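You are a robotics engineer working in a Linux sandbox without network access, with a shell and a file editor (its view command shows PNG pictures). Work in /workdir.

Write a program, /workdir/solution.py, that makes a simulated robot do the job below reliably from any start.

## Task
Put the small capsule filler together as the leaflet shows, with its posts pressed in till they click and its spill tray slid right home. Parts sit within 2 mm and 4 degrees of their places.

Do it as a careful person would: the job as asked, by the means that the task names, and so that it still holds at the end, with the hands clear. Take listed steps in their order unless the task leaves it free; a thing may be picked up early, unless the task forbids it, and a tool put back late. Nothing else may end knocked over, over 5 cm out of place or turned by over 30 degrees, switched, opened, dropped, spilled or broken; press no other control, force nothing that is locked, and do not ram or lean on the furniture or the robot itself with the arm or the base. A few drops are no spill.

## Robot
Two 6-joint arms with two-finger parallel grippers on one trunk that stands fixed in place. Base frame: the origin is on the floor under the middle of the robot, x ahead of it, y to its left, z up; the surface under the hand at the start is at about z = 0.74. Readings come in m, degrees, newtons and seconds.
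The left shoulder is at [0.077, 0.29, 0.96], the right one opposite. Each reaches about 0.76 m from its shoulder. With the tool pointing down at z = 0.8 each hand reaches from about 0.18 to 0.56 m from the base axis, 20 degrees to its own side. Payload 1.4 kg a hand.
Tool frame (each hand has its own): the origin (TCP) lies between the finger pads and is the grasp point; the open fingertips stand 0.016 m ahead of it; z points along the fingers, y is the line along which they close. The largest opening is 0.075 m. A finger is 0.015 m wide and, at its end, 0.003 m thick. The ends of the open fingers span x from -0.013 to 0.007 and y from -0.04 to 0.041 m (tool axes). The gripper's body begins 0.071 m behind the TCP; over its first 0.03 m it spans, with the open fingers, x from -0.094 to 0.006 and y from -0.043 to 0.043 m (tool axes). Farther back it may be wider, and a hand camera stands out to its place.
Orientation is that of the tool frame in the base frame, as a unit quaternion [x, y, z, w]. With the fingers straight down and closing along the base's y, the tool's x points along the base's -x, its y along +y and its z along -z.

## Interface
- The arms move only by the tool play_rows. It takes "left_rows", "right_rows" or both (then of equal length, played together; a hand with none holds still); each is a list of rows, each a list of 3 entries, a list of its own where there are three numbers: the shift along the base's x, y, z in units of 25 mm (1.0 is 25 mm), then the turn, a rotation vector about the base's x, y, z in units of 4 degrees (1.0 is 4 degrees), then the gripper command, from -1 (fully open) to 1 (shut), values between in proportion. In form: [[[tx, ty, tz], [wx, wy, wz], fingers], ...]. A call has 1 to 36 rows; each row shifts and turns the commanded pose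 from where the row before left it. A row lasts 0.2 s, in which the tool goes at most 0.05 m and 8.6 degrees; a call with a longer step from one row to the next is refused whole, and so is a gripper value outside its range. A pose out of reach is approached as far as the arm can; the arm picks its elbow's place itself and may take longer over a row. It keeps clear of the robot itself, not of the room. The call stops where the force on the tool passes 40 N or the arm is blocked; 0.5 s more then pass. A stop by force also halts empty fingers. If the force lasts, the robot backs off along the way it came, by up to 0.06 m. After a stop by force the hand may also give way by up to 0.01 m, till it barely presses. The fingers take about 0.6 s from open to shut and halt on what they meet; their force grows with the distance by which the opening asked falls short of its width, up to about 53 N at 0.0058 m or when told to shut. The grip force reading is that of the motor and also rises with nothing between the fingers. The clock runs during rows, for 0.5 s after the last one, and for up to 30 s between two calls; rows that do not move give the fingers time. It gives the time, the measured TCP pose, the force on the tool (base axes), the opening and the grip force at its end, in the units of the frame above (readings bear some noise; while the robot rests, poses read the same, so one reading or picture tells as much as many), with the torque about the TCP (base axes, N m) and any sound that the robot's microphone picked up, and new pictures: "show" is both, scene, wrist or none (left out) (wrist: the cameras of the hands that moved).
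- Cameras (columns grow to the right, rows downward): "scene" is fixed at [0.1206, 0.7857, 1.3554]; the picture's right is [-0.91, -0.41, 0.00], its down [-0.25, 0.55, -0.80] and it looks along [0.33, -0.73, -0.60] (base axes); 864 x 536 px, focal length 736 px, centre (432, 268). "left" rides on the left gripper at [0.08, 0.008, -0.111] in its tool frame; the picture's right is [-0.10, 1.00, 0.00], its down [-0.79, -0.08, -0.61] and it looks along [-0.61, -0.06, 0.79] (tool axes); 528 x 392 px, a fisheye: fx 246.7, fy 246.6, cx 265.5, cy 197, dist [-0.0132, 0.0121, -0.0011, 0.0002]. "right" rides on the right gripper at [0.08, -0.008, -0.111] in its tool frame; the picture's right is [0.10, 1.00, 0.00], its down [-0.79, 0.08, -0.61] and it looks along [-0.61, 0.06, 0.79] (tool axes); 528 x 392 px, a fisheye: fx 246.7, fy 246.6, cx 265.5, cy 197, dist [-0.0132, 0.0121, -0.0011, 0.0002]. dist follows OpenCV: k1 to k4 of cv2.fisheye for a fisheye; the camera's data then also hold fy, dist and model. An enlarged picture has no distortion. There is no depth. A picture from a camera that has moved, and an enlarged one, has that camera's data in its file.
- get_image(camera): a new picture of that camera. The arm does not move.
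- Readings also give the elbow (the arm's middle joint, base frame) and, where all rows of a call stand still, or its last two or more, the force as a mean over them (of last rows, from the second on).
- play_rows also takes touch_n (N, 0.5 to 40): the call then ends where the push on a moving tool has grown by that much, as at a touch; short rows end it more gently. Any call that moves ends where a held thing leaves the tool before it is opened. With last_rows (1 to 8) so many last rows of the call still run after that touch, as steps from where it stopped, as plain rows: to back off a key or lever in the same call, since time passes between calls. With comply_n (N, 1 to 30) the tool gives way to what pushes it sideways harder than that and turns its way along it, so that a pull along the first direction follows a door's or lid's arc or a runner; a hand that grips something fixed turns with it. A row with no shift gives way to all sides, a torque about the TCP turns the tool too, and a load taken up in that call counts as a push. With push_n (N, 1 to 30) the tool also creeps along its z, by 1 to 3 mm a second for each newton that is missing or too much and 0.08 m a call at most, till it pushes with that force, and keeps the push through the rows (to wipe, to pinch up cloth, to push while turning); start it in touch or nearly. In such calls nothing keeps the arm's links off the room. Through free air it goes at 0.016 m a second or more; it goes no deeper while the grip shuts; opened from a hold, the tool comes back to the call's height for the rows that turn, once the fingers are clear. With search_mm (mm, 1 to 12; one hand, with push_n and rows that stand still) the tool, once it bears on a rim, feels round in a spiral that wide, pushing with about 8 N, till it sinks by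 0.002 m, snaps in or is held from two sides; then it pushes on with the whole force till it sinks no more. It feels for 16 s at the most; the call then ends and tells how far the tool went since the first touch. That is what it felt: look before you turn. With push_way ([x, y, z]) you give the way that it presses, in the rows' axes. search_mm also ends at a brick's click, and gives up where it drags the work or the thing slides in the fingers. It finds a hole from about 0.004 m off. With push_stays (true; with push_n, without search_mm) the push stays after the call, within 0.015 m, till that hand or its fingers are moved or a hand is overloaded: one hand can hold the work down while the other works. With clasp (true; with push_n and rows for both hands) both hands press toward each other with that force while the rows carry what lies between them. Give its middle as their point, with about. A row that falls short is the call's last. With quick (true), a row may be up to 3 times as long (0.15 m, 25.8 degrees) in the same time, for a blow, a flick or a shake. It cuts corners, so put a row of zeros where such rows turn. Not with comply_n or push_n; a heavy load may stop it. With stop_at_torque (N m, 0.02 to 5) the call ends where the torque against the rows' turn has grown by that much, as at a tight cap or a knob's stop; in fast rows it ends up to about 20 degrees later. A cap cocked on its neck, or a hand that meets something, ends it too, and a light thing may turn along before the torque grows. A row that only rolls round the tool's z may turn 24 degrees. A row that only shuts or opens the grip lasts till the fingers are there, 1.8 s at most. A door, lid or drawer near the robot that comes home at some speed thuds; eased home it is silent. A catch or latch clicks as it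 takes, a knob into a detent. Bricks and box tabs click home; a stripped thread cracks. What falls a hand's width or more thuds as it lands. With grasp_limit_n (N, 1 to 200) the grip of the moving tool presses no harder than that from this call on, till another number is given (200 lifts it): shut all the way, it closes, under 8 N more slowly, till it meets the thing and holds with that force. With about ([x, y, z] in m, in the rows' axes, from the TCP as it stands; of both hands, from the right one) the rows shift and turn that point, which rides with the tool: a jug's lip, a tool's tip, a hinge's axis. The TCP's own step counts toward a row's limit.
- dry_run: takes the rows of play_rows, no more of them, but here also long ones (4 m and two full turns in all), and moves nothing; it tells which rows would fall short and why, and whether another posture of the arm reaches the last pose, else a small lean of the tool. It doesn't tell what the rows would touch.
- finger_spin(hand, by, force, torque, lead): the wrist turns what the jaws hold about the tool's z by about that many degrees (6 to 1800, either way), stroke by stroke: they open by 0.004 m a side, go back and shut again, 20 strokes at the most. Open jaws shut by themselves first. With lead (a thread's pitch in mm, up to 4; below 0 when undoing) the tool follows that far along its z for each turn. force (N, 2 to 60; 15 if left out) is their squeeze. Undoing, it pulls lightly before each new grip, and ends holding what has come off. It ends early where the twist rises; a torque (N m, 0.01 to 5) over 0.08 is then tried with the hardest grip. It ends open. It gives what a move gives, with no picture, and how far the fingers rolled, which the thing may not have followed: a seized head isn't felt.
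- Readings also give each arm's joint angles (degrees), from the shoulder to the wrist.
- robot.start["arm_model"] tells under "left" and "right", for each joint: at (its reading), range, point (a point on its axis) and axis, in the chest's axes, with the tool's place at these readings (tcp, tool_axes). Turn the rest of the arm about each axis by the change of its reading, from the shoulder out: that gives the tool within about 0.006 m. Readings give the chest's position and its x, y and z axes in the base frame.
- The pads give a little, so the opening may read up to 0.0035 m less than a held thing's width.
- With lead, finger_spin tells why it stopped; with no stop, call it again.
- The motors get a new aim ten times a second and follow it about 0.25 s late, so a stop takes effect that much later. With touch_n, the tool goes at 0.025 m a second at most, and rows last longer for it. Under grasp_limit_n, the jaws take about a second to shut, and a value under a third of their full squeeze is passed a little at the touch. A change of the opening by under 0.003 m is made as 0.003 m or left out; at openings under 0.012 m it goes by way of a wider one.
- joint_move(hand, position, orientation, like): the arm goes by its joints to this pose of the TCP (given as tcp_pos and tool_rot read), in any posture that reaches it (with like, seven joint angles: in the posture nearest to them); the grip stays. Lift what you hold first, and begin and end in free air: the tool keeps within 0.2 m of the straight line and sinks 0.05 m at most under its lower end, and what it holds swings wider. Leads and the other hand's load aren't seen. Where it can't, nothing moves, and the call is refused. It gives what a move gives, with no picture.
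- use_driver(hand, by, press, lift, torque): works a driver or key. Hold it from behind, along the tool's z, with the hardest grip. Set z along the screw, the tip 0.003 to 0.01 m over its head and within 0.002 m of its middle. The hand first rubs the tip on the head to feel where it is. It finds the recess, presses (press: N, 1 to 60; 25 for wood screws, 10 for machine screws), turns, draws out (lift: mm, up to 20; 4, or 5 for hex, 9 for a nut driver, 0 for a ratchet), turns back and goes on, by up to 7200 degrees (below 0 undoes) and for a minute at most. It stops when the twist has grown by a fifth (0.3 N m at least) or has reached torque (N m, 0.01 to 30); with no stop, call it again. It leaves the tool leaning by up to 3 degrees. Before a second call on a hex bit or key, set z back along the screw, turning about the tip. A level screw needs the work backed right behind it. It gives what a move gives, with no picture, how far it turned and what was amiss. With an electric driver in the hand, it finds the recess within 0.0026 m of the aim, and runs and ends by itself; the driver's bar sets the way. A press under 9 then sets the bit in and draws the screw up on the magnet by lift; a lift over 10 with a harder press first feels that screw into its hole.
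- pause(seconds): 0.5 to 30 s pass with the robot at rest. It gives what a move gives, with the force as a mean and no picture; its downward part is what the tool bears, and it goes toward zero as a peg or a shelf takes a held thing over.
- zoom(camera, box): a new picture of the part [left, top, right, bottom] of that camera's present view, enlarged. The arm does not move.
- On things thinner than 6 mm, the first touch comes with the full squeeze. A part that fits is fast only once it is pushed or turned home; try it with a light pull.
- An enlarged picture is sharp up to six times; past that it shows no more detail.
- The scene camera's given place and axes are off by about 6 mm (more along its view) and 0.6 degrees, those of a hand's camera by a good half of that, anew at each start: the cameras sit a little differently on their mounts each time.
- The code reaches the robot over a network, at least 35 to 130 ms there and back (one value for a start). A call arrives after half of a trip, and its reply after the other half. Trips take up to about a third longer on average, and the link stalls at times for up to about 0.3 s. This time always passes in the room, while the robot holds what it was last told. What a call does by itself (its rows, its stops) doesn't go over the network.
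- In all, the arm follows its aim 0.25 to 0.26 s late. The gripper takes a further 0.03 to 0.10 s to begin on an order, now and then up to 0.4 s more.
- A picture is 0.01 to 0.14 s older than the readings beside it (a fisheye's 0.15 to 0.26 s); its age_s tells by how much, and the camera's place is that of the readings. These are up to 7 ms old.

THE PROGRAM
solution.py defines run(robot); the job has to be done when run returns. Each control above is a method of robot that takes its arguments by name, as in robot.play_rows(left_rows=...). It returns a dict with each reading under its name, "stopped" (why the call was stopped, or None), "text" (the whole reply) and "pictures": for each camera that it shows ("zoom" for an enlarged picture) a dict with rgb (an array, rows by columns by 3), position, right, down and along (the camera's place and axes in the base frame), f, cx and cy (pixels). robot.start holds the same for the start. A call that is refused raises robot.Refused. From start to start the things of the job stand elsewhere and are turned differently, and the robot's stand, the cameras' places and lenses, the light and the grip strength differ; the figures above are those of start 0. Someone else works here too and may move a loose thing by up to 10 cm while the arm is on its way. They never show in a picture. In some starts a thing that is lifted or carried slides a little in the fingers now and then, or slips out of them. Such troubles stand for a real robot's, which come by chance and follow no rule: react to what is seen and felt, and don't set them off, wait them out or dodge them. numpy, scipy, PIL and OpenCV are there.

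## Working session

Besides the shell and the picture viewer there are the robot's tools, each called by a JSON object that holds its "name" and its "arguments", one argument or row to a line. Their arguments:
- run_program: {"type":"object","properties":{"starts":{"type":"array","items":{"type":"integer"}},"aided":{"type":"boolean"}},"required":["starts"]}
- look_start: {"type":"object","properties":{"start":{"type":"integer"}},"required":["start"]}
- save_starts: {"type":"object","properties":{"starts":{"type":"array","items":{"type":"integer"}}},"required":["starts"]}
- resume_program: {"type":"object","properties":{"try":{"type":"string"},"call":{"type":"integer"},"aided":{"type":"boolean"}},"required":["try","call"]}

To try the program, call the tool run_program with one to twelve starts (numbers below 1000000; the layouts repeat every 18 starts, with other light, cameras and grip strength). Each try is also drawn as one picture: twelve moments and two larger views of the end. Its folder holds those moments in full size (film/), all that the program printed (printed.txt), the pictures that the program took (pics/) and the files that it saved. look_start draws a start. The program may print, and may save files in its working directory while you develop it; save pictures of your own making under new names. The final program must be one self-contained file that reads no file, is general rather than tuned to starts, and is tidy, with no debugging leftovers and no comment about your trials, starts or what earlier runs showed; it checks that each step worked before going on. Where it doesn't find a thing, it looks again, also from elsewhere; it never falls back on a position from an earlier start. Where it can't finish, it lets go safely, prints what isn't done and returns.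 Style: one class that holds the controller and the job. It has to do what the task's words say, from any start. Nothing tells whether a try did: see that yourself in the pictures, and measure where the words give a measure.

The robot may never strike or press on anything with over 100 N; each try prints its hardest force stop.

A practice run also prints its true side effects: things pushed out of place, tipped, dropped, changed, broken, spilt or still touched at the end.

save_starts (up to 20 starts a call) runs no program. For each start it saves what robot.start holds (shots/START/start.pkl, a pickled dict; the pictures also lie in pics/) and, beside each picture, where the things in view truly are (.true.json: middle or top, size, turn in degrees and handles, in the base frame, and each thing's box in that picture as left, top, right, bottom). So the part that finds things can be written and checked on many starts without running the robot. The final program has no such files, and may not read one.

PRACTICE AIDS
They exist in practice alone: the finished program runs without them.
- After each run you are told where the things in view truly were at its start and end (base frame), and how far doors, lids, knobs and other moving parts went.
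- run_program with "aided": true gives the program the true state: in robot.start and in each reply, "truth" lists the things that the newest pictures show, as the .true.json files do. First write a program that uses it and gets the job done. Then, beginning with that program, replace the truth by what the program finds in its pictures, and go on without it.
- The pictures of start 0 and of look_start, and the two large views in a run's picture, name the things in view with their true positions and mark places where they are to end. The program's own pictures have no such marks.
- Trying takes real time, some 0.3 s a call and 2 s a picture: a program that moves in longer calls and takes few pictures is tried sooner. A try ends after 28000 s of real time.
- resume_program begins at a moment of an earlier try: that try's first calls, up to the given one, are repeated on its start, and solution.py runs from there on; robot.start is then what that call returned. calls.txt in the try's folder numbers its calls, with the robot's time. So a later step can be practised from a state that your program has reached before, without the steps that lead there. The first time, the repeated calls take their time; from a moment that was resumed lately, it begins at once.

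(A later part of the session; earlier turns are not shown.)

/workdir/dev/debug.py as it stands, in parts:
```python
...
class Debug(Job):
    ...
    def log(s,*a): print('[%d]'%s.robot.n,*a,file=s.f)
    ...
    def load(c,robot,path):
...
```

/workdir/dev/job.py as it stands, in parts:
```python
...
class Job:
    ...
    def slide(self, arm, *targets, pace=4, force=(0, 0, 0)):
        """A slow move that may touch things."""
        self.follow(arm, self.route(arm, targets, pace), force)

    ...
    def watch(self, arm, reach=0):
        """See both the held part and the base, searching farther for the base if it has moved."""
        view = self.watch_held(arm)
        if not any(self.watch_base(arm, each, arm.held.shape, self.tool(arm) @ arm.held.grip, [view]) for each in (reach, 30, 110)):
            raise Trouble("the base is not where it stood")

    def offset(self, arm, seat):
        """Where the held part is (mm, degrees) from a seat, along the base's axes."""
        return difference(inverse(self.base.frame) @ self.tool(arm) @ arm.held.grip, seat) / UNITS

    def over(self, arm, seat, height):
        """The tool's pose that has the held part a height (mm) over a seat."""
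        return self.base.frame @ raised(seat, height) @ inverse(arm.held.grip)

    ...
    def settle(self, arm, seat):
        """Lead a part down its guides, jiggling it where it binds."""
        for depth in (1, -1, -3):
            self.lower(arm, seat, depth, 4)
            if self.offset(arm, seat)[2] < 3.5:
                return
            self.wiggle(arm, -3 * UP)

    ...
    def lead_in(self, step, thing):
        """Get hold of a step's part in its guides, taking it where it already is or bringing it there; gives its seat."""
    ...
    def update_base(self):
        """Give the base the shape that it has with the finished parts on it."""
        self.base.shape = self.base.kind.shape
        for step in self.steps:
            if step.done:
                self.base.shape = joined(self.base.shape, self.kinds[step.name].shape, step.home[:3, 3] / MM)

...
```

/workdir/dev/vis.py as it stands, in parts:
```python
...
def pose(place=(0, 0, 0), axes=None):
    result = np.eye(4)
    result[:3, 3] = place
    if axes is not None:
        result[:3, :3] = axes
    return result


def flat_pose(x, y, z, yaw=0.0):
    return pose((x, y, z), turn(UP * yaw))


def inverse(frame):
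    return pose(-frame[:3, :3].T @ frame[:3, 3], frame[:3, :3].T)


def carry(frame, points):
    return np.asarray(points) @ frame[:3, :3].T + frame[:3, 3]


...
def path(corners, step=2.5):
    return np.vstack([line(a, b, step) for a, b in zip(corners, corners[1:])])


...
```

```bash
cd /workdir; cut -c1-190 runs/027_start1/log.txt | sed -n 1,175p
```

```text
[6] #1 fingers 0.80 (-2.1 -3.8 -0.2 yaw 0.1 tilt 0.8) 318 f404 x1..526 y137..391
[6] adjusted [1.] [0. 0. 0. 0. 0. 0.] [0. 0. 0.]
[8] #2 plate tray 0.58 0.58 0.58 0.51 0.48 (468.8 -330.5 735.6 yaw 97.8 tilt 6.6) 462 f356 x-86..608 y-348..491
[10] #3 red plate 0.67 0.67 0.47 0.44 0.44 (379.2 -314.7 746.2 yaw 98.7 tilt 5.3) 466 f407 x-68..594 y-241..506
[12] #4 red plate 0.61 0.61 0.51 0.47 0.45 (377.8 -311.3 743.3 yaw 99.0 tilt 7.1) 466 f581 x3..527 y97..434
[12] adjusted [1. 1.] [-0.01  0.61  0.68  5.32  0.76  0.12] [25.42 10.62 -1.96]
[14] #5 red plate 0.69 0.69 0.48 0.48 0.45 (362.9 -309.7 742.6 yaw 98.7 tilt 5.6) 465 f470 x37..486 y-109..529
[14] adjusted [1. 6. 1.] [ 0.02  0.24  0.07  2.1  -0.66  0.09] [ 9.76  0.97 -1.16]
[16] #6 red plate 0.80 0.80 0.80 0.57 0.55 (372.2 -307.8 744.8 yaw 98.5 tilt 1.1) 410 f476 x69..463 y-115..528
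[16] adjusted [1. 6. 1. 1.] [ 0.   -0.21  0.4   2.03 -0.29  0.17] [10.22  2.4  -2.58]
[18] #7 red plate 0.85 0.85 0.85 0.56 0.54 (371.9 -306.9 742.7 yaw 98.5 tilt 0.5) 469 f403 x3..529 y126..407
[18] adjusted [1. 6. 1. 2. 1.] [-0.    0.13  0.46  1.49 -0.47 -0.07] [ 9.18  1.69 -0.22]
[20] #8 red plate 0.68 0.68 0.47 0.45 0.43 (371.1 -307.9 744.2 yaw 98.9 tilt 0.2) 466 f433 x1..527 y104..426
[20] adjusted [1. 6. 1. 2. 1. 1.] [ 0.    0.08  0.69  1.31 -0.47 -0.06] [9.66 1.82 0.35]
[22] #9 plate tray 0.65 0.65 0.61 0.39 0.37 (459.2 -335.7 738.7 yaw 98.4 tilt 0.6) 488 f402 x-72..599 y-262..501
[24] #10 yellow plate 0.78 0.78 0.57 0.54 0.53 (534.9 -283.2 740.6 yaw 98.6 tilt 1.1) 470 f407 x-69..596 y-252..504
[26] #11 blue plate 0.80 0.80 0.59 0.57 0.55 (453.3 -296.2 743.1 yaw 98.5 tilt 0.7) 470 f407 x-70..595 y-250..504
[28] #12 tamper 0.59 0.57 0.57 0.57 0.45 (374.8 -459.9 742.4 yaw 6.7 tilt 0.7) 219 f430 x-41..569 y-163..509
[33] #13 fingers 0.88 (-3.0 -3.3 5.4 yaw -0.3 tilt 0.9) 293 f408 x1..526 y135..392
[33] adjusted [1. 6. 1. 2. 1. 1. 1.] [0. 0. 0. 0. 0. 0.] [0. 0. 0.]
[35] #14 post tray 0.58 0.57 0.57 0.57 0.36 (453.1 235.0 736.6 yaw 97.2 tilt 5.0) 441 f364 x-81..614 y-350..491
[37] #15 spill tray 0.59 0.59 0.59 0.58 0.58 (406.6 227.2 745.1 yaw -82.7 tilt 6.3) 529 f433 x-52..585 y-215..512
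[39] #16 spill tray 0.69 0.69 0.69 0.68 0.68 (402.7 222.2 745.7 yaw -83.5 tilt 3.3) 514 f758 x11..518 y6..530
[39] adjusted [1. 6. 1. 2. 1. 1. 1. 0.] [ 0.    0.16  0.16  1.17 -2.56 -0.04] [ 8.16  5.1  -1.2 ]
[41] #17 spill tray 0.68 0.68 0.68 0.67 0.67 (397.1 216.9 743.5 yaw -83.2 tilt 0.4) 511 f595 x11..521 y4..529
[41] adjusted [1. 6. 1. 2. 1. 1. 1. 1. 1.] [-0.   -0.05  0.29  1.58 -2.56 -0.22] [10.21  4.09 -2.04]
[43] #18 spill tray 0.66 0.66 0.66 0.66 0.66 (400.2 214.2 745.5 yaw -83.7 tilt 0.6) 511 f561 x41..487 y7..528
[43] adjusted [1. 6. 1. 2. 1. 1. 1. 2. 2. 1.] [ 0.03 -0.01  1.03  0.74 -3.06  1.19] [11.68  6.37  0.84]
[45] #19 spill tray 0.69 0.69 0.69 0.69 0.69 (397.8 216.3 743.9 yaw -81.9 tilt 0.5) 506 f617 x1..528 y16..514
[45] adjusted [1. 6. 1. 2. 1. 1. 1. 3. 1. 1. 2.] [-0.02  0.15  0.82  0.86 -3.    1.47] [11.18  6.26  0.9 ]
[47] #20 spill tray 0.64 0.64 0.64 0.64 0.64 (396.6 216.0 743.8 yaw -81.6 tilt 0.3) 488 f589 x14..513 y3..527
[47] adjusted [1. 6. 1. 2. 1. 1. 2. 3. 1. 1. 2. 1.] [-0.    0.01  0.96  0.88 -2.96  1.46] [11.79  5.99  0.7 ]
[49] #21 post tray 0.55 0.55 0.49 0.48 0.32 (450.0 222.1 734.8 yaw 98.4 tilt 0.6) 525 f418 x-71..604 y-282..509
[51] #22 spacer 0.23 0.23 0.21 0.21 0.20 (466.2 363.5 743.3 yaw 0.0 tilt 0.4) 108 f467 x-15..547 y-109..528
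[51] #23 lying spacer 0.31 0.31 0.10 0.09 0.09 (449.5 373.0 750.4 yaw -93.4 tilt 90.0) 110 f467 x-15..547 y-109..528
[51] #24 racked post 0.32 0.23 0.23 0.23 0.22 (300.5 328.1 742.8 yaw 0.1 tilt 0.7) 159 f467 x-15..547 y-109..528
[53] #25 spacer 0.55 0.55 0.55 0.35 0.33 (533.9 345.5 744.4 yaw 0.1 tilt 0.1) 107 f466 x-26..557 y-127..516
[53] #26 lying spacer 0.32 0.30 0.28 0.28 0.27 (543.0 348.4 749.5 yaw -132.3 tilt 90.0) 110 f466 x-26..557 y-127..516
[53] #27 racked post 0.59 0.54 0.54 0.54 0.30 (529.1 260.9 742.4 yaw -0.1 tilt 0.5) 155 f466 x-26..557 y-127..516
[55] #28 spacer 0.54 0.53 0.36 0.36 0.35 (470.2 132.9 744.5 yaw -0.0 tilt 0.0) 107 f469 x-27..559 y-132..518
[55] #29 lying spacer 0.43 0.35 0.29 0.28 0.26 (568.3 149.1 750.9 yaw 81.1 tilt 89.8) 110 f469 x-27..559 y-132..518
[55] #30 racked post 0.61 0.55 0.24 0.19 0.10 (537.3 203.0 742.9 yaw 1.0 tilt 0.6) 158 f469 x-27..559 y-132..518
[57] #31 spacer 0.58 0.58 0.55 0.42 0.33 (468.6 135.2 743.7 yaw 0.0 tilt 0.2) 99 f467 x-22..551 y-123..528
[57] #32 lying spacer 0.47 0.32 0.24 0.22 0.22 (466.4 142.0 750.9 yaw 90.3 tilt 89.6) 94 f467 x-22..551 y-123..528
[57] #33 racked post 0.27 0.23 0.23 0.20 0.16 (343.2 116.8 743.0 yaw -1.0 tilt 0.6) 156 f467 x-22..551 y-123..528
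[60] #34 base 0.68 0.68 0.68 0.54 0.36 (438.2 -62.7 739.2 yaw 99.6 tilt 0.6) 555 f413 x-87..610 y-320..511
[63] #35 base 0.49 0.49 0.49 0.49 0.28 (437.4 -76.0 742.7 yaw 98.3 tilt 0.9) 566 f473 x-46..609 y-349..528
[63] adjusted [1. 6. 1. 2. 1. 1. 2. 3. 1. 2. 2. 2. 1.] [-0.02  0.78  0.77  0.9  -2.84  1.43] [12.02  5.39  4.22]
[65] #36 base 0.56 0.56 0.56 0.47 0.38 (438.0 -74.9 741.5 yaw 98.3 tilt 0.6) 528 f322 x1..528 y131..399
[65] adjusted [1. 6. 1. 2. 1. 1. 2. 3. 1. 2. 2. 2. 1. 1.] [-0.01  1.01  0.69  0.84 -3.1   1.21] [12.1   6.1   5.14]
[67] #37 base 0.54 0.54 0.54 0.54 0.45 (439.0 -72.3 740.3 yaw 98.3 tilt 0.7) 558 f476 x-52..562 y-295..529
[67] adjusted [1. 6. 1. 2. 1. 1. 2. 3. 1. 2. 2. 2. 2. 1. 4.] [-0.01  1.    0.8   0.81 -3.04  1.07] [12.56  5.63  5.62]
[69] #38 base 0.49 0.49 0.49 0.41 0.26 (437.4 -74.2 740.4 yaw 98.0 tilt 0.2) 553 f467 x-51..618 y-386..528
[69] adjusted [1. 6. 1. 2. 1. 1. 2. 3. 1. 2. 2. 2. 2. 1. 4. 1.] [-0.01  1.05  0.78  0.82 -3.03  1.04] [12.58  5.58  5.82]
[72] #39 base 0.54 0.54 0.54 0.54 0.42 (438.6 -63.4 740.9 yaw 99.2 tilt 0.3) 525 f409 x-28..555 y-96..509
[72] adjusted [1. 6. 1. 2. 1. 1. 2. 3. 1. 2. 2. 2. 2. 1. 4. 1. 1.] [-0.51  0.29  0.65  1.19 -0.39  0.12] [ 8.3  -0.02  1.24]
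[74] #40 base 0.62 0.62 0.62 0.47 0.30 (439.8 -68.0 740.1 yaw 99.0 tilt 0.8) 464 f452 x0..523 y-172..529
[74] adjusted [1. 6. 2. 1. 1. 1. 2. 3. 1. 2. 2. 2. 2. 1. 4. 1. 1. 2.] [-0.54  0.35  0.69  1.14 -0.15  0.26] [8.14 0.77 1.71]
[76] #41 base 0.64 0.64 0.64 0.51 0.39 (441.3 -70.1 739.5 yaw 98.3 tilt 1.0) 524 f433 x-23..555 y-103..519
[76] adjusted [1. 6. 2. 1. 1. 2. 2. 3. 1. 2. 2. 2. 2. 1. 4. 1. 1. 3. 2.] [-0.62  0.23  0.88  0.83 -0.35 -0.05] [7.64 0.77 1.8 ]
[78] #42 base 0.57 0.57 0.57 0.57 0.57 (439.8 -68.0 740.6 yaw 98.9 tilt 0.4) 523 f379 x-44..571 y-119..479
[78] adjusted [1. 6. 2. 1. 1. 2. 2. 3. 1. 2. 2. 2. 2. 1. 4. 1. 1. 2. 3. 1.] [-0.69  0.29  0.8   0.97 -0.27 -0.09] [7.73 1.58 1.76]
[78] saved survey
[78] cpu 29 real 101 sim 166
[78] base goal (440.1 -68.2 740.0 yaw 98.9 tilt 0.0) (400.0 -41.8 740.0 yaw -142.3 tilt 0.0)
[78] grip base 1.14 180 0
[80] #43 base 0.60 0.60 0.59 (439.7 -70.0 739.1 yaw 98.6 tilt 0.3) 506 f457 x63..464 y3..530
[82] #44 base 0.59 0.59 0.59 (440.0 -70.0 738.9 yaw 98.7 tilt 0.4) 495 f473 x66..462 y2..529
[83] hook [ 2.61  0.64  7.69 -0.02  0.19 -0.04]
[84] hooked [-2.14  1.49  5.7   0.05 -0.14  0.09]
[85] down [ 0.48  0.19  1.94  0.3  -0.63 -0.09]
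[86] gap 71.5 71
[93] #45 base 0.66 0.66 0.66 0.66 0.49 (403.1 -41.0 738.9 yaw -142.8 tilt 0.5) 518 f400 x-78..604 y-278..503
[95] #46 base 0.53 0.53 0.53 0.43 0.26 (402.1 -41.0 739.6 yaw -142.9 tilt 0.5) 460 f466 x-62..591 y-307..529
[95] adjusted [1. 6. 2. 1. 1. 2. 2. 3. 1. 2. 2. 2. 2. 1. 4. 1. 1. 2. 3. 1. 1.] [-0.68  0.26  0.82  0.95 -0.22 -0.05] [7.67 1.56 1.66]
[95] base goal (402.2 -40.9 740.0 yaw -142.9 tilt 0.0) (400.0 -41.8 740.0 yaw -142.3 tilt 0.0)
[95] saved step0
[95] cpu 33 real 120 sim 204
[95] grip spill tray 0.45 0 8
[98] #47 spill tray 0.67 0.67 0.67 (395.1 219.1 743.6 yaw -81.7 tilt 0.6) 464 f657 x0..526 y15..516
[100] #48 spill tray 0.67 0.66 0.66 (395.4 221.3 743.5 yaw -81.4 tilt 0.6) 431 f708 x-1..526 y25..508
[101] trim 0 [-1.51 -0.67]
[102] trim 1 [-0.96 -0.09]
[103] at grip [-1.9   0.85 -0.03 -0.16  0.55  0.21]
[104] gap 10.9 12
[106] #49 held spill tray 0.70 (397.2 219.9 770.9 yaw -81.3 tilt 0.1) 380 f599 x-1..526 y42..492
[106] in hand [-0.41 -0.05 -0.15 -0.16  0.03 -0.1 ] 10.9
[106] bring 0.04
[108] #50 held spill tray 0.65 (367.2 2.8 776.3 yaw -142.9 tilt 0.4) 380 f595 x-1..526 y40..492
[108] in hand [-0.15  0.06  0.05  0.19 -0.12 -0.11] 10.9
[109] #51 assembly 0.50 (400.3 -38.8 739.6 yaw -142.7 tilt 0.6) 597 f397 x8..523 y0..533
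[111] #52 held spill tray 0.65 (365.3 7.8 762.5 yaw -142.6 tilt 0.6) 381 f595 x-1..525 y40..492
[111] in hand [ 0.04 -0.05 -0.13  0.05  0.05 -0.05] 10.9
[112] #53 assembly 0.44 (401.8 -36.8 739.8 yaw -142.5 tilt 0.7) 591 f468 x0..525 y13..525
[112] trim 0 [-3.87  1.78]
[113] trim 1 [-0.78 -0.61]
[114] trim 2 [ 0.55 -0.75]
[115] trim 3 [ 0.03 -0.44]
[115] lined up 0 [-0.6   1.76  3.09  0.49  0.45  0.  ]
[116] dipped 0 [-0.35 -0.25  0.14  0.06  0.32  0.06]
[118] #54 held spill tray 0.65 (373.3 -1.8 756.1 yaw -142.5 tilt 1.1) 369 f595 x-1..525 y39..492
[118] in hand [-0.01 -0.02  0.1  -0.01 -0.06 -0.07] 10.9
[119] #55 assembly 0.44 (400.4 -38.6 739.6 yaw -142.8 tilt 0.7) 640 f471 x0..527 y3..532
[119] fed [-0.55 11.89  0.08 -0.34 -0.22  0.31]
[121] #56 held spill tray 0.66 (386.8 -20.0 756.1 yaw -142.6 tilt 0.9) 344 f599 x-1..527 y39..495
[121] in hand [-0.03  0.02  0.1   0.03 -0.02 -0.02] 10.9
[122] #57 assembly 0.44 (400.2 -39.0 739.7 yaw -142.8 tilt 0.6) 694 f413 x6..517 y4..535
[122] slid [ -0.6  -23.64   0.22  -0.41  -0.09   0.17]
[124] #58 held spill tray 0.66 (400.6 -38.8 755.8 yaw -142.6 tilt 0.9) 315 f599 x-1..527 y39..495
[124] in hand [-0.    0.07  0.03  0.11 -0.03  0.01] 10.9
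[125] #59 assembly 0.56 (400.1 -38.9 740.1 yaw -142.8 tilt 0.6) 459 f421 x10..509 y5..532
[125] slid [-0.25 -0.09 -0.26 -0.24 -0.17  0.17]
[127] #60 held spill tray 0.66 (401.4 -39.2 755.8 yaw -142.7 tilt 0.8) 315 f599 x0..527 y39..495
[127] in hand [ 0.   -0.01 -0.01  0.    0.   -0.  ] 10.9
[128] #61 assembly 0.56 (400.9 -39.0 740.1 yaw -142.8 tilt 0.5) 462 f425 x10..512 y2..533
[128] slid [-0.23  0.12 -0.25 -0.31 -0.12  0.11]
[131] #62 assembly 0.46 (402.0 -38.7 740.2 yaw -142.6 tilt 0.5) 325 f500 x54..469 y2..527
[132] #63 set spill tray 0.62 (402.4 -38.7 755.7 yaw -142.5 tilt 1.0) 424 f640 x1..525 y74..457
[132] lies [-0.26 -0.09 -0.45  0.33 -0.73  0.04]
[132] saved step1
[132] cpu 38 real 157 sim 261
[132] grip racked post 0.5 0 20
[134] #64 racked post 0.53 0.53 0.32 (543.4 158.8 741.9 yaw 0.3 tilt 0.6) 158 f1123 x106..427 y3..528
[136] #65 racked post 0.52 0.52 0.26 (542.8 158.2 741.5 yaw 0.4 tilt 0.7) 158 f1257 x130..399 y3..529
[137] trim 0 [-1.11  0.71]
[138] at grip [-1.02 -0.21  0.8   0.04  0.33  0.02]
[139] gap 6.5 8
[141] #66 held post 0.65 (540.6 158.2 762.5 yaw -17.3 tilt 1.1) 85 f1153 x124..408 y1..528
[141] in hand [ 0.22 -0.1  -0.02  0.46 -0.09 -0.25] 6.5
[141] bring 0.0
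[143] slid? 0.48 0.41 [ 1.52  0.05  0.36  0.01 -3.61  0.02]
[143] #67 held post 0.48 (345.3 -62.3 777.3 yaw -52.0 tilt 0.5) 84 f1153 x123..407 y1..527
[143] in hand [ 0.01 -0.02  0.03 -0.17 -0.1   0.1 ] 6.5
[144] #68 assembly 0.56 (400.8 -39.2 740.5 yaw -142.7 tilt 0.5) 984 f439 x-3..526 y112..418
[146] #69 held post 0.58 (341.8 -65.4 763.5 yaw -52.7 tilt 0.5) 84 f1164 x123..408 y2..531
[146] in hand [-0.05  0.02  0.04  0.01  0.09 -0.01] 6.5
[147] #70 assembly 0.53 (400.5 -39.4 740.6 yaw -142.8 tilt 0.5) 1035 f501 x-1..527 y131..399
[147] trim 0 [-2.03  0.58]
[148] trim 1 [-2.5   0.11]
[149] trim 2 [-0.76 -0.07]
[150] trim 3 [-0.16 -0.06]
[150] lined up 10.0 [-0.02  0.97 11.92  0.13  0.18 -0.34]
[151] dipped 10.0 [-0.1  -0.33  7.34 -0.35  0.31 -0.3 ]
[152] lowered 2.0 [-1.75  0.29  3.2   0.05  0.07  0.21]
[153] #71 held post 0.63 (343.0 -63.3 750.3 yaw -52.6 tilt 0.5) 62 f1164 x123..409 y2..531
[153] in hand [-0.01  0.01  0.01  0.03  0.06 -0.02] 6.5
[154] #72 assembly 0.56 (401.9 -37.5 740.3 yaw -142.4 tilt 0.7) 994 f480 x-1..526 y139..393
[155] reply {'heard': 'snap'}
[155] pressed 24 [ 0.08  0.55  0.25  0.18  0.22 -0.13] True
[158] #73 assembly 0.58 (402.8 -38.0 741.1 yaw -142.5 tilt 0.4) 793 f453 x-3..525 y116..414
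[159] #74 set post 0.55 (343.7 -63.2 747.0 yaw -142.5 tilt 0.4) 110 f1348 x172..355 y6..529
[159] lies [ 0.28 -0.   -0.41 -0.25  0.06  0.  ]
[159] saved step2
[159] cpu 42 real 186 sim 307
[159] grip racked post 0.34 0 13
[161] #75 racked post 0.58 0.58 0.58 (534.4 213.9 741.7 yaw -1.6 tilt 0.7) 156 f1220 x98..433 y4..531
[163] #76 racked post 0.58 0.58 0.31 (534.6 213.5 740.7 yaw -2.1 tilt 0.8) 156 f1355 x127..408 y7..532
[164] trim 0 [-1.32  0.59]
[165] at grip [-1.6   0.11 -0.54 -0.    0.22  0.03]
[166] gap 6.8 8
[168] #77 held post 0.72 (533.3 213.1 762.4 yaw -11.3 tilt 1.3) 78 f1194 x118..416 y3..530
[168] in hand [ 0.37 -0.16 -0.08  0.16  0.22 -0.04] 6.8
[168] bring 0.06
[170] slid? 0.51 0.52 [ 0.48  0.04 -0.71 -0.13 -0.39  0.02]
[170] #78 held post 0.51 (442.3 13.0 776.4 yaw -52.5 tilt 0.3) 78 f1205 x115..415 y2..531
[170] in hand [ 0.16  0.01 -0.25 -0.13 -0.16  0.05] 6.8
[171] #79 assembly 0.57 (400.6 -39.8 739.4 yaw -143.0 tilt 0.9) 1105 f468 x5..529 y106..426
[173] #80 held post 0.61 (441.9 11.1 759.8 yaw -53.0 tilt 0.7) 78 f1205 x115..415 y2..531
[173] in hand [ 0.1   0.06 -0.16 -0.03 -0.04  0.01] 6.8
[174] #81 assembly 0.56 (400.9 -39.6 739.3 yaw -143.0 tilt 0.9) 1057 f532 x3..528 y120..412
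[174] trim 0 [-2.41 -0.9 ]
[175] trim 1 [-2.56 -0.98]
[176] trim 2 [ 0.39 -0.13]
[176] lined up 10.0 [-0.5   1.55 12.24  0.45  0.04 -0.29]
[177] dipped 10.0 [ 0.05 -1.13  4.93 -0.23 -0.15 -0.35]
```

```bash
cd /workdir; grep -nE "TROUBLE|STUCK|VERDICT|FAILED|DONE|lies|slid\?|reply|cpu|SAY" runs/027_start[12]/log.txt | cut -c1-200
```

```text
runs/027_start1/log.txt:64:[78] cpu 29 real 101 sim 166
runs/027_start1/log.txt:78:[95] cpu 33 real 120 sim 204
runs/027_start1/log.txt:119:[132] lies [-0.26 -0.09 -0.45  0.33 -0.73  0.04]
runs/027_start1/log.txt:121:[132] cpu 38 real 157 sim 261
runs/027_start1/log.txt:131:[143] slid? 0.48 0.41 [ 1.52  0.05  0.36  0.01 -3.61  0.02]
runs/027_start1/log.txt:148:[155] reply {'heard': 'snap'}
runs/027_start1/log.txt:152:[159] lies [ 0.28 -0.   -0.41 -0.25  0.06  0.  ]
runs/027_start1/log.txt:154:[159] cpu 42 real 186 sim 307
runs/027_start1/log.txt:164:[170] slid? 0.51 0.52 [ 0.48  0.04 -0.71 -0.13 -0.39  0.02]
runs/027_start1/log.txt:180:[181] reply {'heard': 'snap'}
runs/027_start1/log.txt:184:[185] lies [ 0.05 -0.27  0.06 -0.53  0.39 -0.  ]
runs/027_start1/log.txt:186:[185] cpu 47 real 213 sim 347
runs/027_start1/log.txt:213:[208] reply {'heard': 'snap'}
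runs/027_start1/log.txt:217:[212] lies [ 0.04 -0.14  0.08 -0.01  0.17  0.  ]
runs/027_start1/log.txt:219:[212] cpu 51 real 242 sim 392
runs/027_start1/log.txt:243:[233] reply {'heard': 'snap'}
runs/027_start1/log.txt:247:[237] lies [-0.1  -0.18  0.06 -0.26  0.24  0.  ]
runs/027_start1/log.txt:249:[237] cpu 56 real 268 sim 433
runs/027_start1/log.txt:280:[266] lies [ 0.23 -0.38 -0.21  0.07 -0.12  0.  ]
runs/027_start1/log.txt:282:[266] cpu 60 real 299 sim 481
runs/027_start1/log.txt:313:[294] lies [ 0.   -0.3  -0.42 -0.1   0.07 -0.  ]
runs/027_start1/log.txt:315:[294] cpu 66 real 329 sim 526
runs/027_start1/log.txt:348:[324] lies [ 0.43  0.2   0.01 -0.2   0.29  0.  ]
runs/027_start1/log.txt:350:[324] cpu 74 real 363 sim 578
runs/027_start1/log.txt:360:[335] slid? 0.62 0.62 [ 0.1   0.02 -0.11 -0.14 -0.13  0.06]
runs/027_start1/log.txt:380:[351] lies [ 0.11 -0.07 -1.38 -0.51  0.02 -0.  ]
runs/027_start1/log.txt:382:[351] cpu 82 real 396 sim 627
runs/027_start1/log.txt:385:[353] lies [-0.45 -0.3   0.12 -0.61 -0.26 -0.1 ]
runs/027_start1/log.txt:411:[378] lies [-0.32  0.08  0.04 -0.03 -0.49 -0.1 ]
runs/027_start1/log.txt:413:[378] cpu 88 real 428 sim 673
runs/027_start1/log.txt:444:[406] lies [ 0.34 -0.06 -0.16  0.08  0.2  -0.01]
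runs/027_start1/log.txt:446:[406] cpu 94 real 460 sim 717
runs/027_start1/log.txt:476:[434] lies [ 0.81 -0.67  0.12  0.79  0.32 -0.43]
runs/027_start1/log.txt:478:[434] cpu 101 real 493 sim 764
runs/027_start1/log.txt:509:[462] lies [-0.23 -0.31  1.63 -0.01  1.3  -0.27]
runs/027_start1/log.txt:510:[462] DONE
runs/027_start1/log.txt:511:[466] VERDICT BAD n=13 worst=2.0 [('narrow tamper', [1.6, -1.2, -0.0], 0)] cpu 107 real 528 sim 819
runs/027_start2/log.txt:64:[76] cpu 28 real 93 sim 152
runs/027_start2/log.txt:78:[94] cpu 31 real 113 sim 193
runs/027_start2/log.txt:115:[128] lies [ 0.74 -0.07 -0.14  0.03 -0.38 -0.07]
runs/027_start2/log.txt:117:[128] cpu 36 real 146 sim 247
runs/027_start2/log.txt:127:[139] slid? 0.56 0.56 [ 0.45  0.02 -0.71  0.01 -0.29 -0.  ]
runs/027_start2/log.txt:143:[150] reply {'heard': 'snap'}
runs/027_start2/log.txt:147:[154] lies [-0.16 -0.3  -0.04 -0.75 -0.49  0.01]
runs/027_start2/log.txt:149:[154] cpu 40 real 173 sim 291
runs/027_start2/log.txt:163:[168] slid? 0.57 0.57 [ 0.06 -0.   -0.01 -0.05 -0.11  0.01]
runs/027_start2/log.txt:178:[178] reply {'heard': 'snap'}
runs/027_start2/log.txt:182:[182] lies [-0.2  -0.17 -0.26  0.47  0.32 -0.  ]
runs/027_start2/log.txt:184:[182] cpu 44 real 201 sim 337
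runs/027_start2/log.txt:194:[193] slid? 0.55 0.55 [ 0.71  0.07 -1.11 -0.01 -0.5   0.  ]
runs/027_start2/log.txt:215:[209] reply {'heard': 'snap'}
runs/027_start2/log.txt:219:[213] lies [-0.12 -0.18 -0.49 -0.55  0.07 -0.  ]
runs/027_start2/log.txt:221:[213] cpu 49 real 234 sim 394
runs/027_start2/log.txt:232:[225] slid? 0.63 0.64 [ 0.01 -0.08  0.1  -0.08 -0.07  0.02]
runs/027_start2/log.txt:251:[239] reply {'heard': 'snap'}
runs/027_start2/log.txt:255:[243] lies [-0.14 -0.14 -0.05  0.24  0.09 -0.  ]
runs/027_start2/log.txt:257:[243] cpu 54 real 267 sim 450
runs/027_start2/log.txt:271:[257] slid? 0.65 0.65 [ 0.09 -0.02 -0.15  0.19 -0.09 -0.05]
runs/027_start2/log.txt:288:[270] lies [-0.46 -0.3  -0.12 -0.03 -0.18  0.01]
runs/027_start2/log.txt:290:[270] cpu 61 real 300 sim 496
runs/027_start2/log.txt:323:[300] lies [-0.21 -0.05  0.51 -0.01 -0.28 -0.  ]
runs/027_start2/log.txt:325:[300] cpu 66 real 332 sim 553
runs/027_start2/log.txt:356:[329] lies [ 0.3  -0.24 -0.13  0.06  0.16 -0.01]
runs/027_start2/log.txt:358:[329] cpu 71 real 366 sim 606
runs/027_start2/log.txt:394:[364] lies [-0.1   0.01 -0.23  0.14  0.05 -0.  ]
runs/027_start2/log.txt:396:[364] cpu 79 real 403 sim 665
runs/027_start2/log.txt:399:[366] lies [ 0.78 -0.17  0.07 -0.02  0.    0.08]
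runs/027_start2/log.txt:429:[395] lies [-0.06 -0.28  0.17  0.12 -0.58 -0.08]
runs/027_start2/log.txt:431:[395] cpu 86 real 440 sim 718
runs/027_start2/log.txt:466:[429] lies [-0.08 -0.3  -0.1   0.14 -0.17 -0.13]
runs/027_start2/log.txt:468:[429] cpu 92 real 476 sim 772
runs/027_start2/log.txt:500:[459] lies [ 0.49 -0.09  0.66 -0.77  0.15 -0.  ]
runs/027_start2/log.txt:502:[459] cpu 98 real 508 sim 822
runs/027_start2/log.txt:513:[470] slid? 0.71 0.77 [-0.78 -0.19  1.67 -0.91 -1.42  0.06]
runs/027_start2/log.txt:533:[486] lies [ 0.49 -0.45  2.07 -0.65  1.96 -0.09]
runs/027_start2/log.txt:546:[500] lies [-0.13  0.02  2.08 -0.81  1.4  -0.37]
runs/027_start2/log.txt:559:[514] lies [ 0.32 -0.12  0.15  0.21 -1.37 -0.39]
runs/027_start2/log.txt:560:[514] DONE
runs/027_start2/log.txt:561:[518] VERDICT GOOD n=13 worst=1.4 [] cpu 110 real 578 sim 909
```

```bash
cd /workdir; sed -n 478,511p runs/027_start1/log.txt | cut -c1-190; sed -n 502,561p runs/027_start2/log.txt | cut -c1-190
```

```text
[434] cpu 101 real 493 sim 764
[434] grip tamper 0.2 0 8
[436] #189 tamper 0.74 0.73 0.73 (370.6 -465.5 742.3 yaw 5.8 tilt 1.7) 174 f729 x81..448 y4..530
[438] #190 tamper 0.79 0.79 0.79 (371.0 -465.6 742.4 yaw 5.9 tilt 1.9) 151 f800 x92..436 y5..527
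[439] trim 0 [-3.72  0.63]
[440] trim 1 [-1.46  1.08]
[440] at grip [-0.92  1.75 -0.21 -0.17  0.21 -0.13]
[441] gap 12.2 13
[443] #191 held tamper 0.83 (369.7 -463.0 765.8 yaw 6.0 tilt 2.4) 112 f696 x73..456 y2..528
[443] in hand [-0.3   0.1   0.09 -0.01  0.33 -0.13] 12.2
[443] bring 0.17
[445] #192 held tamper 0.74 (403.4 -41.7 827.5 yaw 36.6 tilt 1.3) 112 f710 x67..460 y1..528
[445] in hand [ 0.05 -0.06  0.08  0.05  0.08  0.21] 12.2
[446] #193 assembly 0.53 (400.9 -39.8 740.1 yaw -142.8 tilt 0.2) 758 f452 x82..444 y3..529
[448] #194 held tamper 0.65 (402.4 -38.8 812.9 yaw 37.0 tilt 0.5) 112 f715 x66..462 y1..530
[448] in hand [ 0.02  0.03 -0.03 -0.27  0.17 -0.01] 12.2
[449] #195 assembly 0.53 (400.9 -39.4 740.8 yaw -142.9 tilt 0.3) 801 f505 x105..423 y2..529
[449] trim 0 [-0.68 -0.27]
[450] trim 1 [-2.47  0.26]
[451] trim 2 [-1.22  0.35]
[452] trim 3 [-0.95  0.51]
[453] trim 4 [-0.03  0.11]
[453] lined up 10.0 [-0.62 -0.13 11.22  0.07  0.19  0.15]
[454] dipped 10.0 [ 0.07 -0.2   7.27  0.07 -0.2   0.13]
[455] lowered 2.0 [0.34 0.22 2.28 0.12 0.03 0.14]
[456] #196 held tamper 0.60 (400.8 -39.9 800.0 yaw 37.2 tilt 0.6) 113 f715 x67..463 y1..529
[456] in hand [ 0.07 -0.04 -0.   -0.13  0.36  0.05] 12.2
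[457] #197 assembly 0.48 (401.1 -40.4 740.4 yaw -142.9 tilt 0.4) 804 f491 x101..428 y2..529
[458] lowered 1 [ 0.8   0.87  1.46  0.03 -0.24 -0.08]
[461] #198 assembly 0.53 (402.0 -40.8 741.0 yaw -142.9 tilt 0.2) 551 f475 x90..438 y4..530
[462] #199 set tamper 0.59 (402.2 -40.4 799.6 yaw -143.2 tilt 1.1) 142 f839 x112..419 y4..528
[462] lies [-0.23 -0.31  1.63 -0.01  1.3  -0.27]
[462] DONE
[466] VERDICT BAD n=13 worst=2.0 [('narrow tamper', [1.6, -1.2, -0.0], 0)] cpu 107 real 528 sim 819
[459] cpu 98 real 508 sim 822
[459] grip tamper 0.18 180 8
[461] #195 tamper 0.85 0.85 0.85 (418.2 -359.1 742.0 yaw 86.1 tilt 1.2) 171 f774 x78..449 y5..529
[463] #196 tamper 0.85 0.85 0.85 (418.4 -358.2 742.6 yaw 86.2 tilt 0.9) 147 f857 x91..435 y4..528
[464] trim 0 [-3.45  0.25]
[465] trim 1 [-1.48  0.5 ]
[465] at grip [-1.36  0.84  0.1   0.04  0.06 -0.16]
[466] gap 12.2 13
[468] #197 held tamper 0.86 (418.3 -357.5 766.0 yaw 86.1 tilt 1.4) 115 f764 x67..459 y1..529
[468] in hand [ 0.91  0.15 -0.08 -0.38  0.51 -0.06] 12.2
[468] bring 0.16
[470] slid? 0.71 0.77 [-0.78 -0.19  1.67 -0.91 -1.42  0.06]
[470] #198 held tamper 0.71 (349.5 15.3 825.2 yaw -133.5 tilt 0.6) 115 f751 x71..458 y4..530
[470] in hand [-0.14  0.04  0.34 -0.21  0.02  0.17] 12.2
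[471] #199 assembly 0.61 (349.4 15.0 738.8 yaw -133.0 tilt 0.6) 772 f469 x85..441 y5..528
[473] #200 held tamper 0.67 (349.1 16.4 811.1 yaw -132.7 tilt 0.4) 115 f751 x72..457 y4..529
[473] in hand [ 0.02  0.05 -0.1  -0.15 -0.15 -0.07] 12.2
[474] #201 assembly 0.60 (349.7 14.5 739.0 yaw -133.0 tilt 0.7) 815 f529 x106..422 y4..529
[474] trim 0 [-1.32  0.97]
[475] trim 1 [-1.    1.27]
[476] trim 2 [-1.11 -0.  ]
[477] trim 3 [-0.07  0.3 ]
[477] lined up 10.0 [-0.2  -0.31 10.25  0.47  0.05  0.59]
[478] dipped 10.0 [ 0.64 -0.39  5.77  0.43 -0.42  0.57]
[479] lowered 2.0 [ 0.63  0.38  3.55  0.22 -0.23 -0.14]
[480] #202 held tamper 0.65 (349.2 14.4 799.7 yaw -133.2 tilt 0.8) 116 f751 x72..457 y4..530
[480] in hand [ 0.1  -0.06 -0.16 -0.31  0.02  0.05] 12.2
[481] #203 assembly 0.54 (350.6 13.9 739.0 yaw -133.3 tilt 0.4) 821 f518 x102..425 y3..529
[482] lowered 1 [ 0.29 -0.19  0.47  0.23 -0.18  0.11]
[485] #204 assembly 0.55 (350.7 14.7 739.6 yaw -133.1 tilt 0.6) 552 f491 x91..434 y2..528
[486] #205 set tamper 0.67 (349.5 14.9 798.7 yaw -133.1 tilt 2.2) 145 f880 x112..417 y4..528
[486] lies [ 0.49 -0.45  2.07 -0.65  1.96 -0.09]
[486] grip tamper 0.24 180 8
[488] #206 tamper 0.68 0.67 0.57 (349.7 13.4 796.6 yaw -133.4 tilt 1.4) 176 f763 x81..446 y4..529
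[490] #207 tamper 0.62 0.62 0.62 (349.2 13.1 796.6 yaw -133.4 tilt 1.6) 158 f849 x95..437 y1..530
[491] trim 0 [-0.91  0.47]
[492] at grip [-1.62 -0.53 -3.26 -0.68  0.38  0.01]
[493] gap 12.2 13
[494] #208 held tamper 0.72 (349.5 13.6 796.9 yaw -133.3 tilt 0.7) 109 f747 x72..456 y3..527
[494] in hand [-0.15 -0.37 -0.18 -0.04 -1.3  -0.04] 12.2
[495] #209 assembly 0.49 (350.9 13.3 739.2 yaw -133.3 tilt 0.7) 728 f520 x103..425 y4..528
[496] lowered 1 [-0.1  -1.35  1.18 -0.05 -0.13 -0.06]
[499] #210 assembly 0.55 (349.7 15.0 739.5 yaw -133.0 tilt 0.6) 547 f497 x92..435 y4..529
[500] #211 set tamper 0.66 (349.3 15.5 798.6 yaw -133.4 tilt 1.5) 138 f877 x114..418 y3..527
[500] lies [-0.13  0.02  2.08 -0.81  1.4  -0.37]
[500] grip tamper 0.2 180 8
[502] #212 tamper 0.67 0.67 0.66 (350.4 14.0 796.8 yaw -133.7 tilt 1.4) 174 f770 x82..449 y2..528
[504] #213 tamper 0.62 0.62 0.61 (350.3 13.4 796.7 yaw -133.6 tilt 1.6) 158 f855 x94..437 y4..530
[505] trim 0 [-0.79  1.28]
[506] at grip [-1.86 -0.28 -1.99 -0.29  0.35  0.04]
[507] gap 12.2 13
[508] #214 held tamper 0.73 (350.6 13.9 796.7 yaw -133.4 tilt 0.4) 109 f750 x72..456 y2..528
[508] in hand [-0.14 -0.3  -0.06  0.16 -1.26 -0.21] 12.2
[509] #215 assembly 0.48 (351.3 13.0 739.1 yaw -133.4 tilt 0.7) 723 f518 x102..425 y3..529
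[510] lowered 1 [-0.42 -2.01  1.39 -0.43 -0.01 -0.15]
[513] #216 assembly 0.53 (350.2 15.2 739.7 yaw -133.0 tilt 0.7) 551 f494 x93..433 y6..528
[514] #217 set tamper 0.63 (349.3 15.3 796.8 yaw -133.4 tilt 1.5) 153 f881 x113..416 y4..530
[514] lies [ 0.32 -0.12  0.15  0.21 -1.37 -0.39]
[514] DONE
[518] VERDICT GOOD n=13 worst=1.4 [] cpu 110 real 578 sim 909
```

View /workdir/runs/027_start1/film.png

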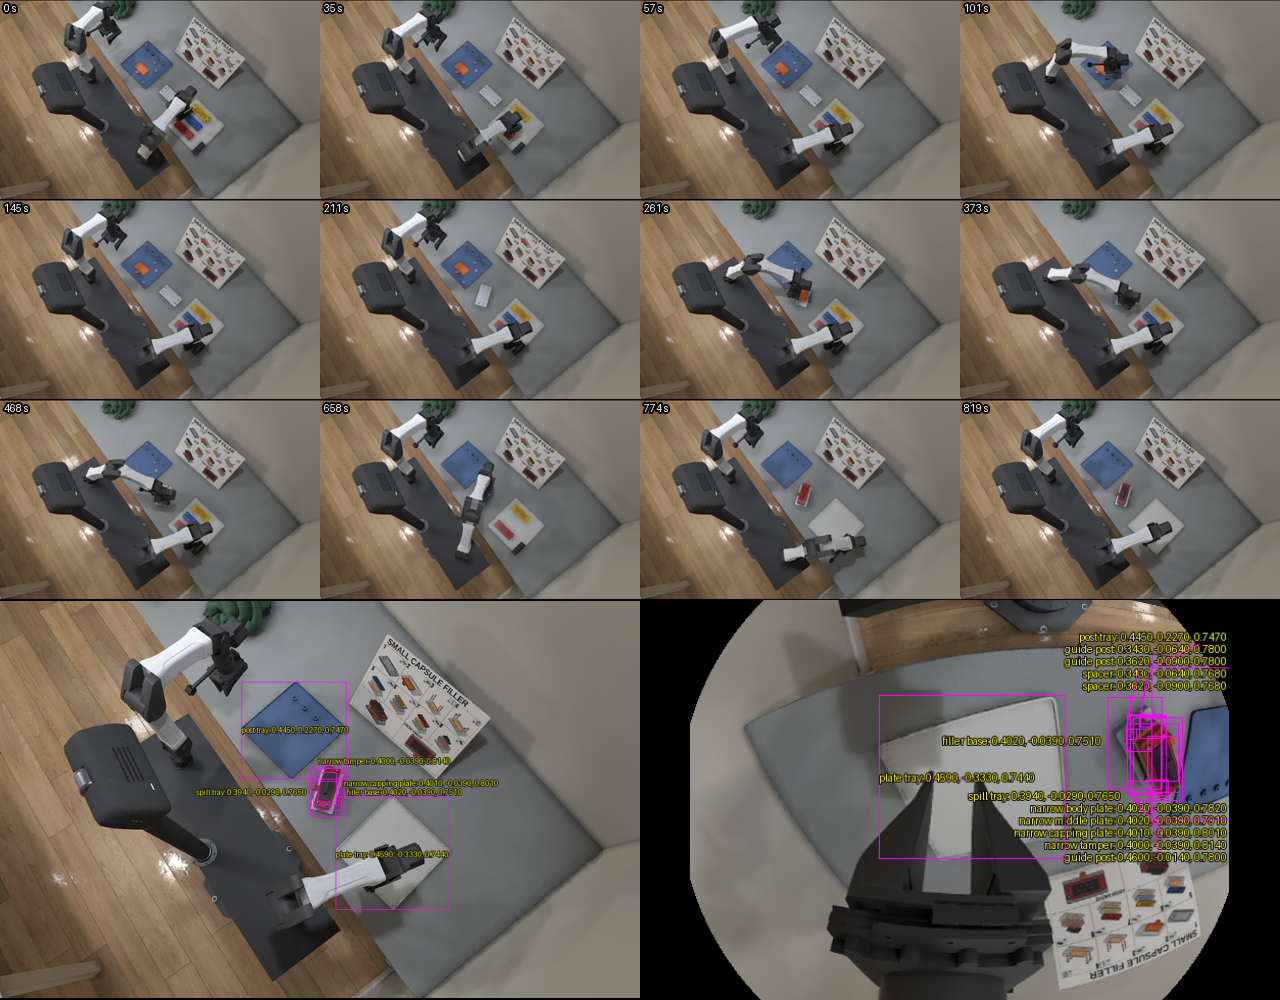

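```bash
cd /workdir; cp solution.py dev/whole.py; cat > solution.py <<'E'
import sys; sys.path.insert(0,'/workdir/dev')
from debug import *
@guard
def run(robot):
    s=Debug.load(robot,'027_start1/step12'); s.keep=1
    step=s.steps[12]; arm=step.arm; s.update_base(); seat=s.lead_in(step,None); s.settle(arm,seat)
    for a in (0,180,90,270,45,225,135,315):
        d=np.array([np.cos(a*DEG),np.sin(a*DEG),0])
        s.slide(arm,s.over(arm,pose(d*6*MM)@seat,1.5),pace=2)
        s.watch(arm,8)
        T={t['name']:t for t in s.robot.truth}
        out=[]
        if 'filler base' in T:
            b=T['filler base']; F=flat_pose(*b['centre'],b['yaw']*DEG)
            out=[(n[7:12],(carry(inverse(F),T[n]['centre'])/MM).round(1)) for n in('narrow tamper','narrow capping plate','narrow middle plate') if n in T]
        s.log('PLAY',a,s.offset(arm,seat),out)
        if a==0: s.log(s.robot.truth)
E
```

```text
(no output)
```

{"name": "resume_program", "arguments": {
  "try": "027_start1",
  "call": 434,
  "aided": true
}}

```text
start 1: the program ran to its end; ended at 839 s after 48 calls; force stops 0; side effects: filler tamper is still touched; picture: runs/028_start1/film.png
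truly, at the start (base frame, m): filler base middle [0.441, -0.068, 0.751], turned 99.0 degrees; spill tray middle [0.383, 0.217, 0.753], turned -81.0 degrees; spacer middle [0.494, 0.196, 0.753], turned -67.0 degrees; spacer middle [0.529, 0.352, 0.753], turned -164.0 degrees; spacer middle [0.468, 0.141, 0.753], turned -61.0 degrees; spacer middle [0.343, 0.122, 0.753], turned -113.0 degrees; narrow body plate middle [0.454, -0.298, 0.748], turned -82.0 degrees; narrow middle plate middle [0.535, -0.286, 0.748], turned -82.0 degrees; narrow capping plate middle [0.373, -0.31, 0.75], turned -82.0 degrees; narrow tamper middle [0.375, -0.461, 0.761], turned 6.0 degrees; guide post middle [0.516, 0.323, 0.777], turned -81.0 degrees; guide post middle [0.525, 0.268, 0.777], turned -81.0 degrees; guide post middle [0.533, 0.212, 0.777], turned -81.0 degrees; guide post middle [0.542, 0.157, 0.777], turned -81.0 degrees; plate tray middle [0.459, -0.333, 0.744], turned -82.0 degrees; post tray middle [0.445, 0.227, 0.747], turned -81.0 degrees
truly, at the end (base frame, m): filler base middle [0.402, -0.039, 0.751], turned -142.0 degrees; spill tray middle [0.394, -0.029, 0.765], turned -142.0 degrees; spacer middle [0.362, -0.09, 0.768], turned -107.0 degrees; spacer middle [0.46, -0.013, 0.768], turned 103.0 degrees; spacer middle [0.441, 0.012, 0.768], turned -94.0 degrees; spacer middle [0.343, -0.064, 0.768], turned -154.0 degrees; narrow body plate middle [0.402, -0.039, 0.782], turned -142.0 degrees; narrow middle plate middle [0.401, -0.039, 0.791], turned -143.0 degrees; narrow capping plate middle [0.401, -0.039, 0.801], turned -143.0 degrees; narrow tamper middle [0.4, -0.039, 0.816], turned 37.0 degrees; guide post middle [0.46, -0.014, 0.78], turned -135.0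 degrees; guide post middle [0.362, -0.09, 0.78], turned -129.0 degrees; guide post middle [0.343, -0.064, 0.78], turned -117.0 degrees; post tray middle [0.445, 0.227, 0.747], turned -81.0 degrees; plate tray middle [0.459, -0.333, 0.744], turned -82.0 degrees; filler leaflet middle [0.801, -0.001, 0.873], turned -80.0 degrees
```

```bash
cd /workdir; grep -E "PLAY|lowered|name" runs/028_start1/log.txt | cut -c1-900
```

```text
[455] lowered 2.0 [ 1.46 -0.07  1.59 -0.12 -0.26 -0.17]
[458] lowered 1 [ 1.01  0.68  0.22  0.06 -0.17  0.01]
[461] PLAY 0 [ 1.49 -0.55  1.72 -0.17  0.81  0.14] [('tampe', array([ 2.2, -0.4, 66. ])), ('cappi', array([ 0.8, -0.6, 50. ])), ('middl', array([ 0.,  0., 40.]))]
[461] [{'name': 'filler base', 'centre': [0.402, -0.039, 0.751], 'size': [0.152, 0.08, 0.022], 'yaw': -142.0, 'tilt': 0, 'foot_top_z': [0.74, 0.762]}, {'name': 'spill tray', 'centre': [0.394, -0.029, 0.765], 'size': [0.1, 0.082, 0.018], 'yaw': -142.0, 'tilt': 0, 'foot_top_z': [0.756, 0.774]}, {'name': 'spacer', 'centre': [0.362, -0.09, 0.768], 'size': [0.014, 0.014, 0.018], 'yaw': -107.0, 'tilt': 0, 'foot_top_z': [0.759, 0.777]}, {'name': 'spacer', 'centre': [0.46, -0.013, 0.768], 'size': [0.014, 0.014, 0.018], 'yaw': 103.0, 'tilt': 0, 'foot_top_z': [0.759, 0.777]}, {'name': 'spacer', 'centre': [0.441, 0.012, 0.768], 'size': [0.014, 0.014, 0.018], 'yaw': -94.0, 'tilt': 0, 'foot_top_z': [0.759, 0.777]}, {'name': 'spacer', 'centre': [0.343, -0.064, 0.768], 'size': [0.014, 0.014, 0.018], 'yaw': -154.0, 'tilt': 0, 'foot_top_z': [0.759, 0.777]}, {'name': 'narrow body plate', 'centre': [0.402,
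[464] PLAY 180 [-0.42 -0.18  0.93 -0.17 -0.54  0.05] [('tampe', array([-0.6, -0.8, 65. ])), ('cappi', array([ 0.,  0., 50.])), ('middl', array([ 0.,  0., 40.]))]
[467] PLAY 90 [-0.    0.66  0.   -0.07 -0.51  0.18] [('tampe', array([-0.2,  1.4, 64. ])), ('cappi', array([ 0.,  0., 50.])), ('middl', array([ 0.,  0., 40.]))]
[470] PLAY 270 [ 0.76 -0.97  1.49 -0.66 -0.43  0.17] [('tampe', array([ 0.8, -0.6, 66. ])), ('cappi', array([ 0.,  0., 50.])), ('middl', array([ 0.,  0., 40.]))]
[473] PLAY 45 [1.51 0.63 2.26 0.06 0.58 0.26] [('tampe', array([ 2.,  1., 66.])), ('cappi', array([ 0.8, -0.6, 50. ])), ('middl', array([ 0.,  0., 40.]))]
[476] PLAY 225 [-0.56 -0.73  0.92 -0.3  -0.37 -0.09] [('tampe', array([-0.6, -0.8, 65. ])), ('cappi', array([ 0.,  0., 50.])), ('middl', array([ 0.,  0., 40.]))]
[479] PLAY 135 [-0.04  0.61  1.43  0.15 -0.44  0.18] [('tampe', array([-0.8,  0.6, 66. ])), ('cappi', array([ 0.,  0., 50.])), ('middl', array([ 0.,  0., 40.]))]
[482] PLAY 315 [ 0.81 -0.54  0.56 -0.21 -0.36 -0.29] [('tampe', array([ 1.6, -1.2, 65. ])), ('cappi', array([ 0.8, -0.6, 50. ])), ('middl', array([ 0.8, -0.6, 40. ]))]
```

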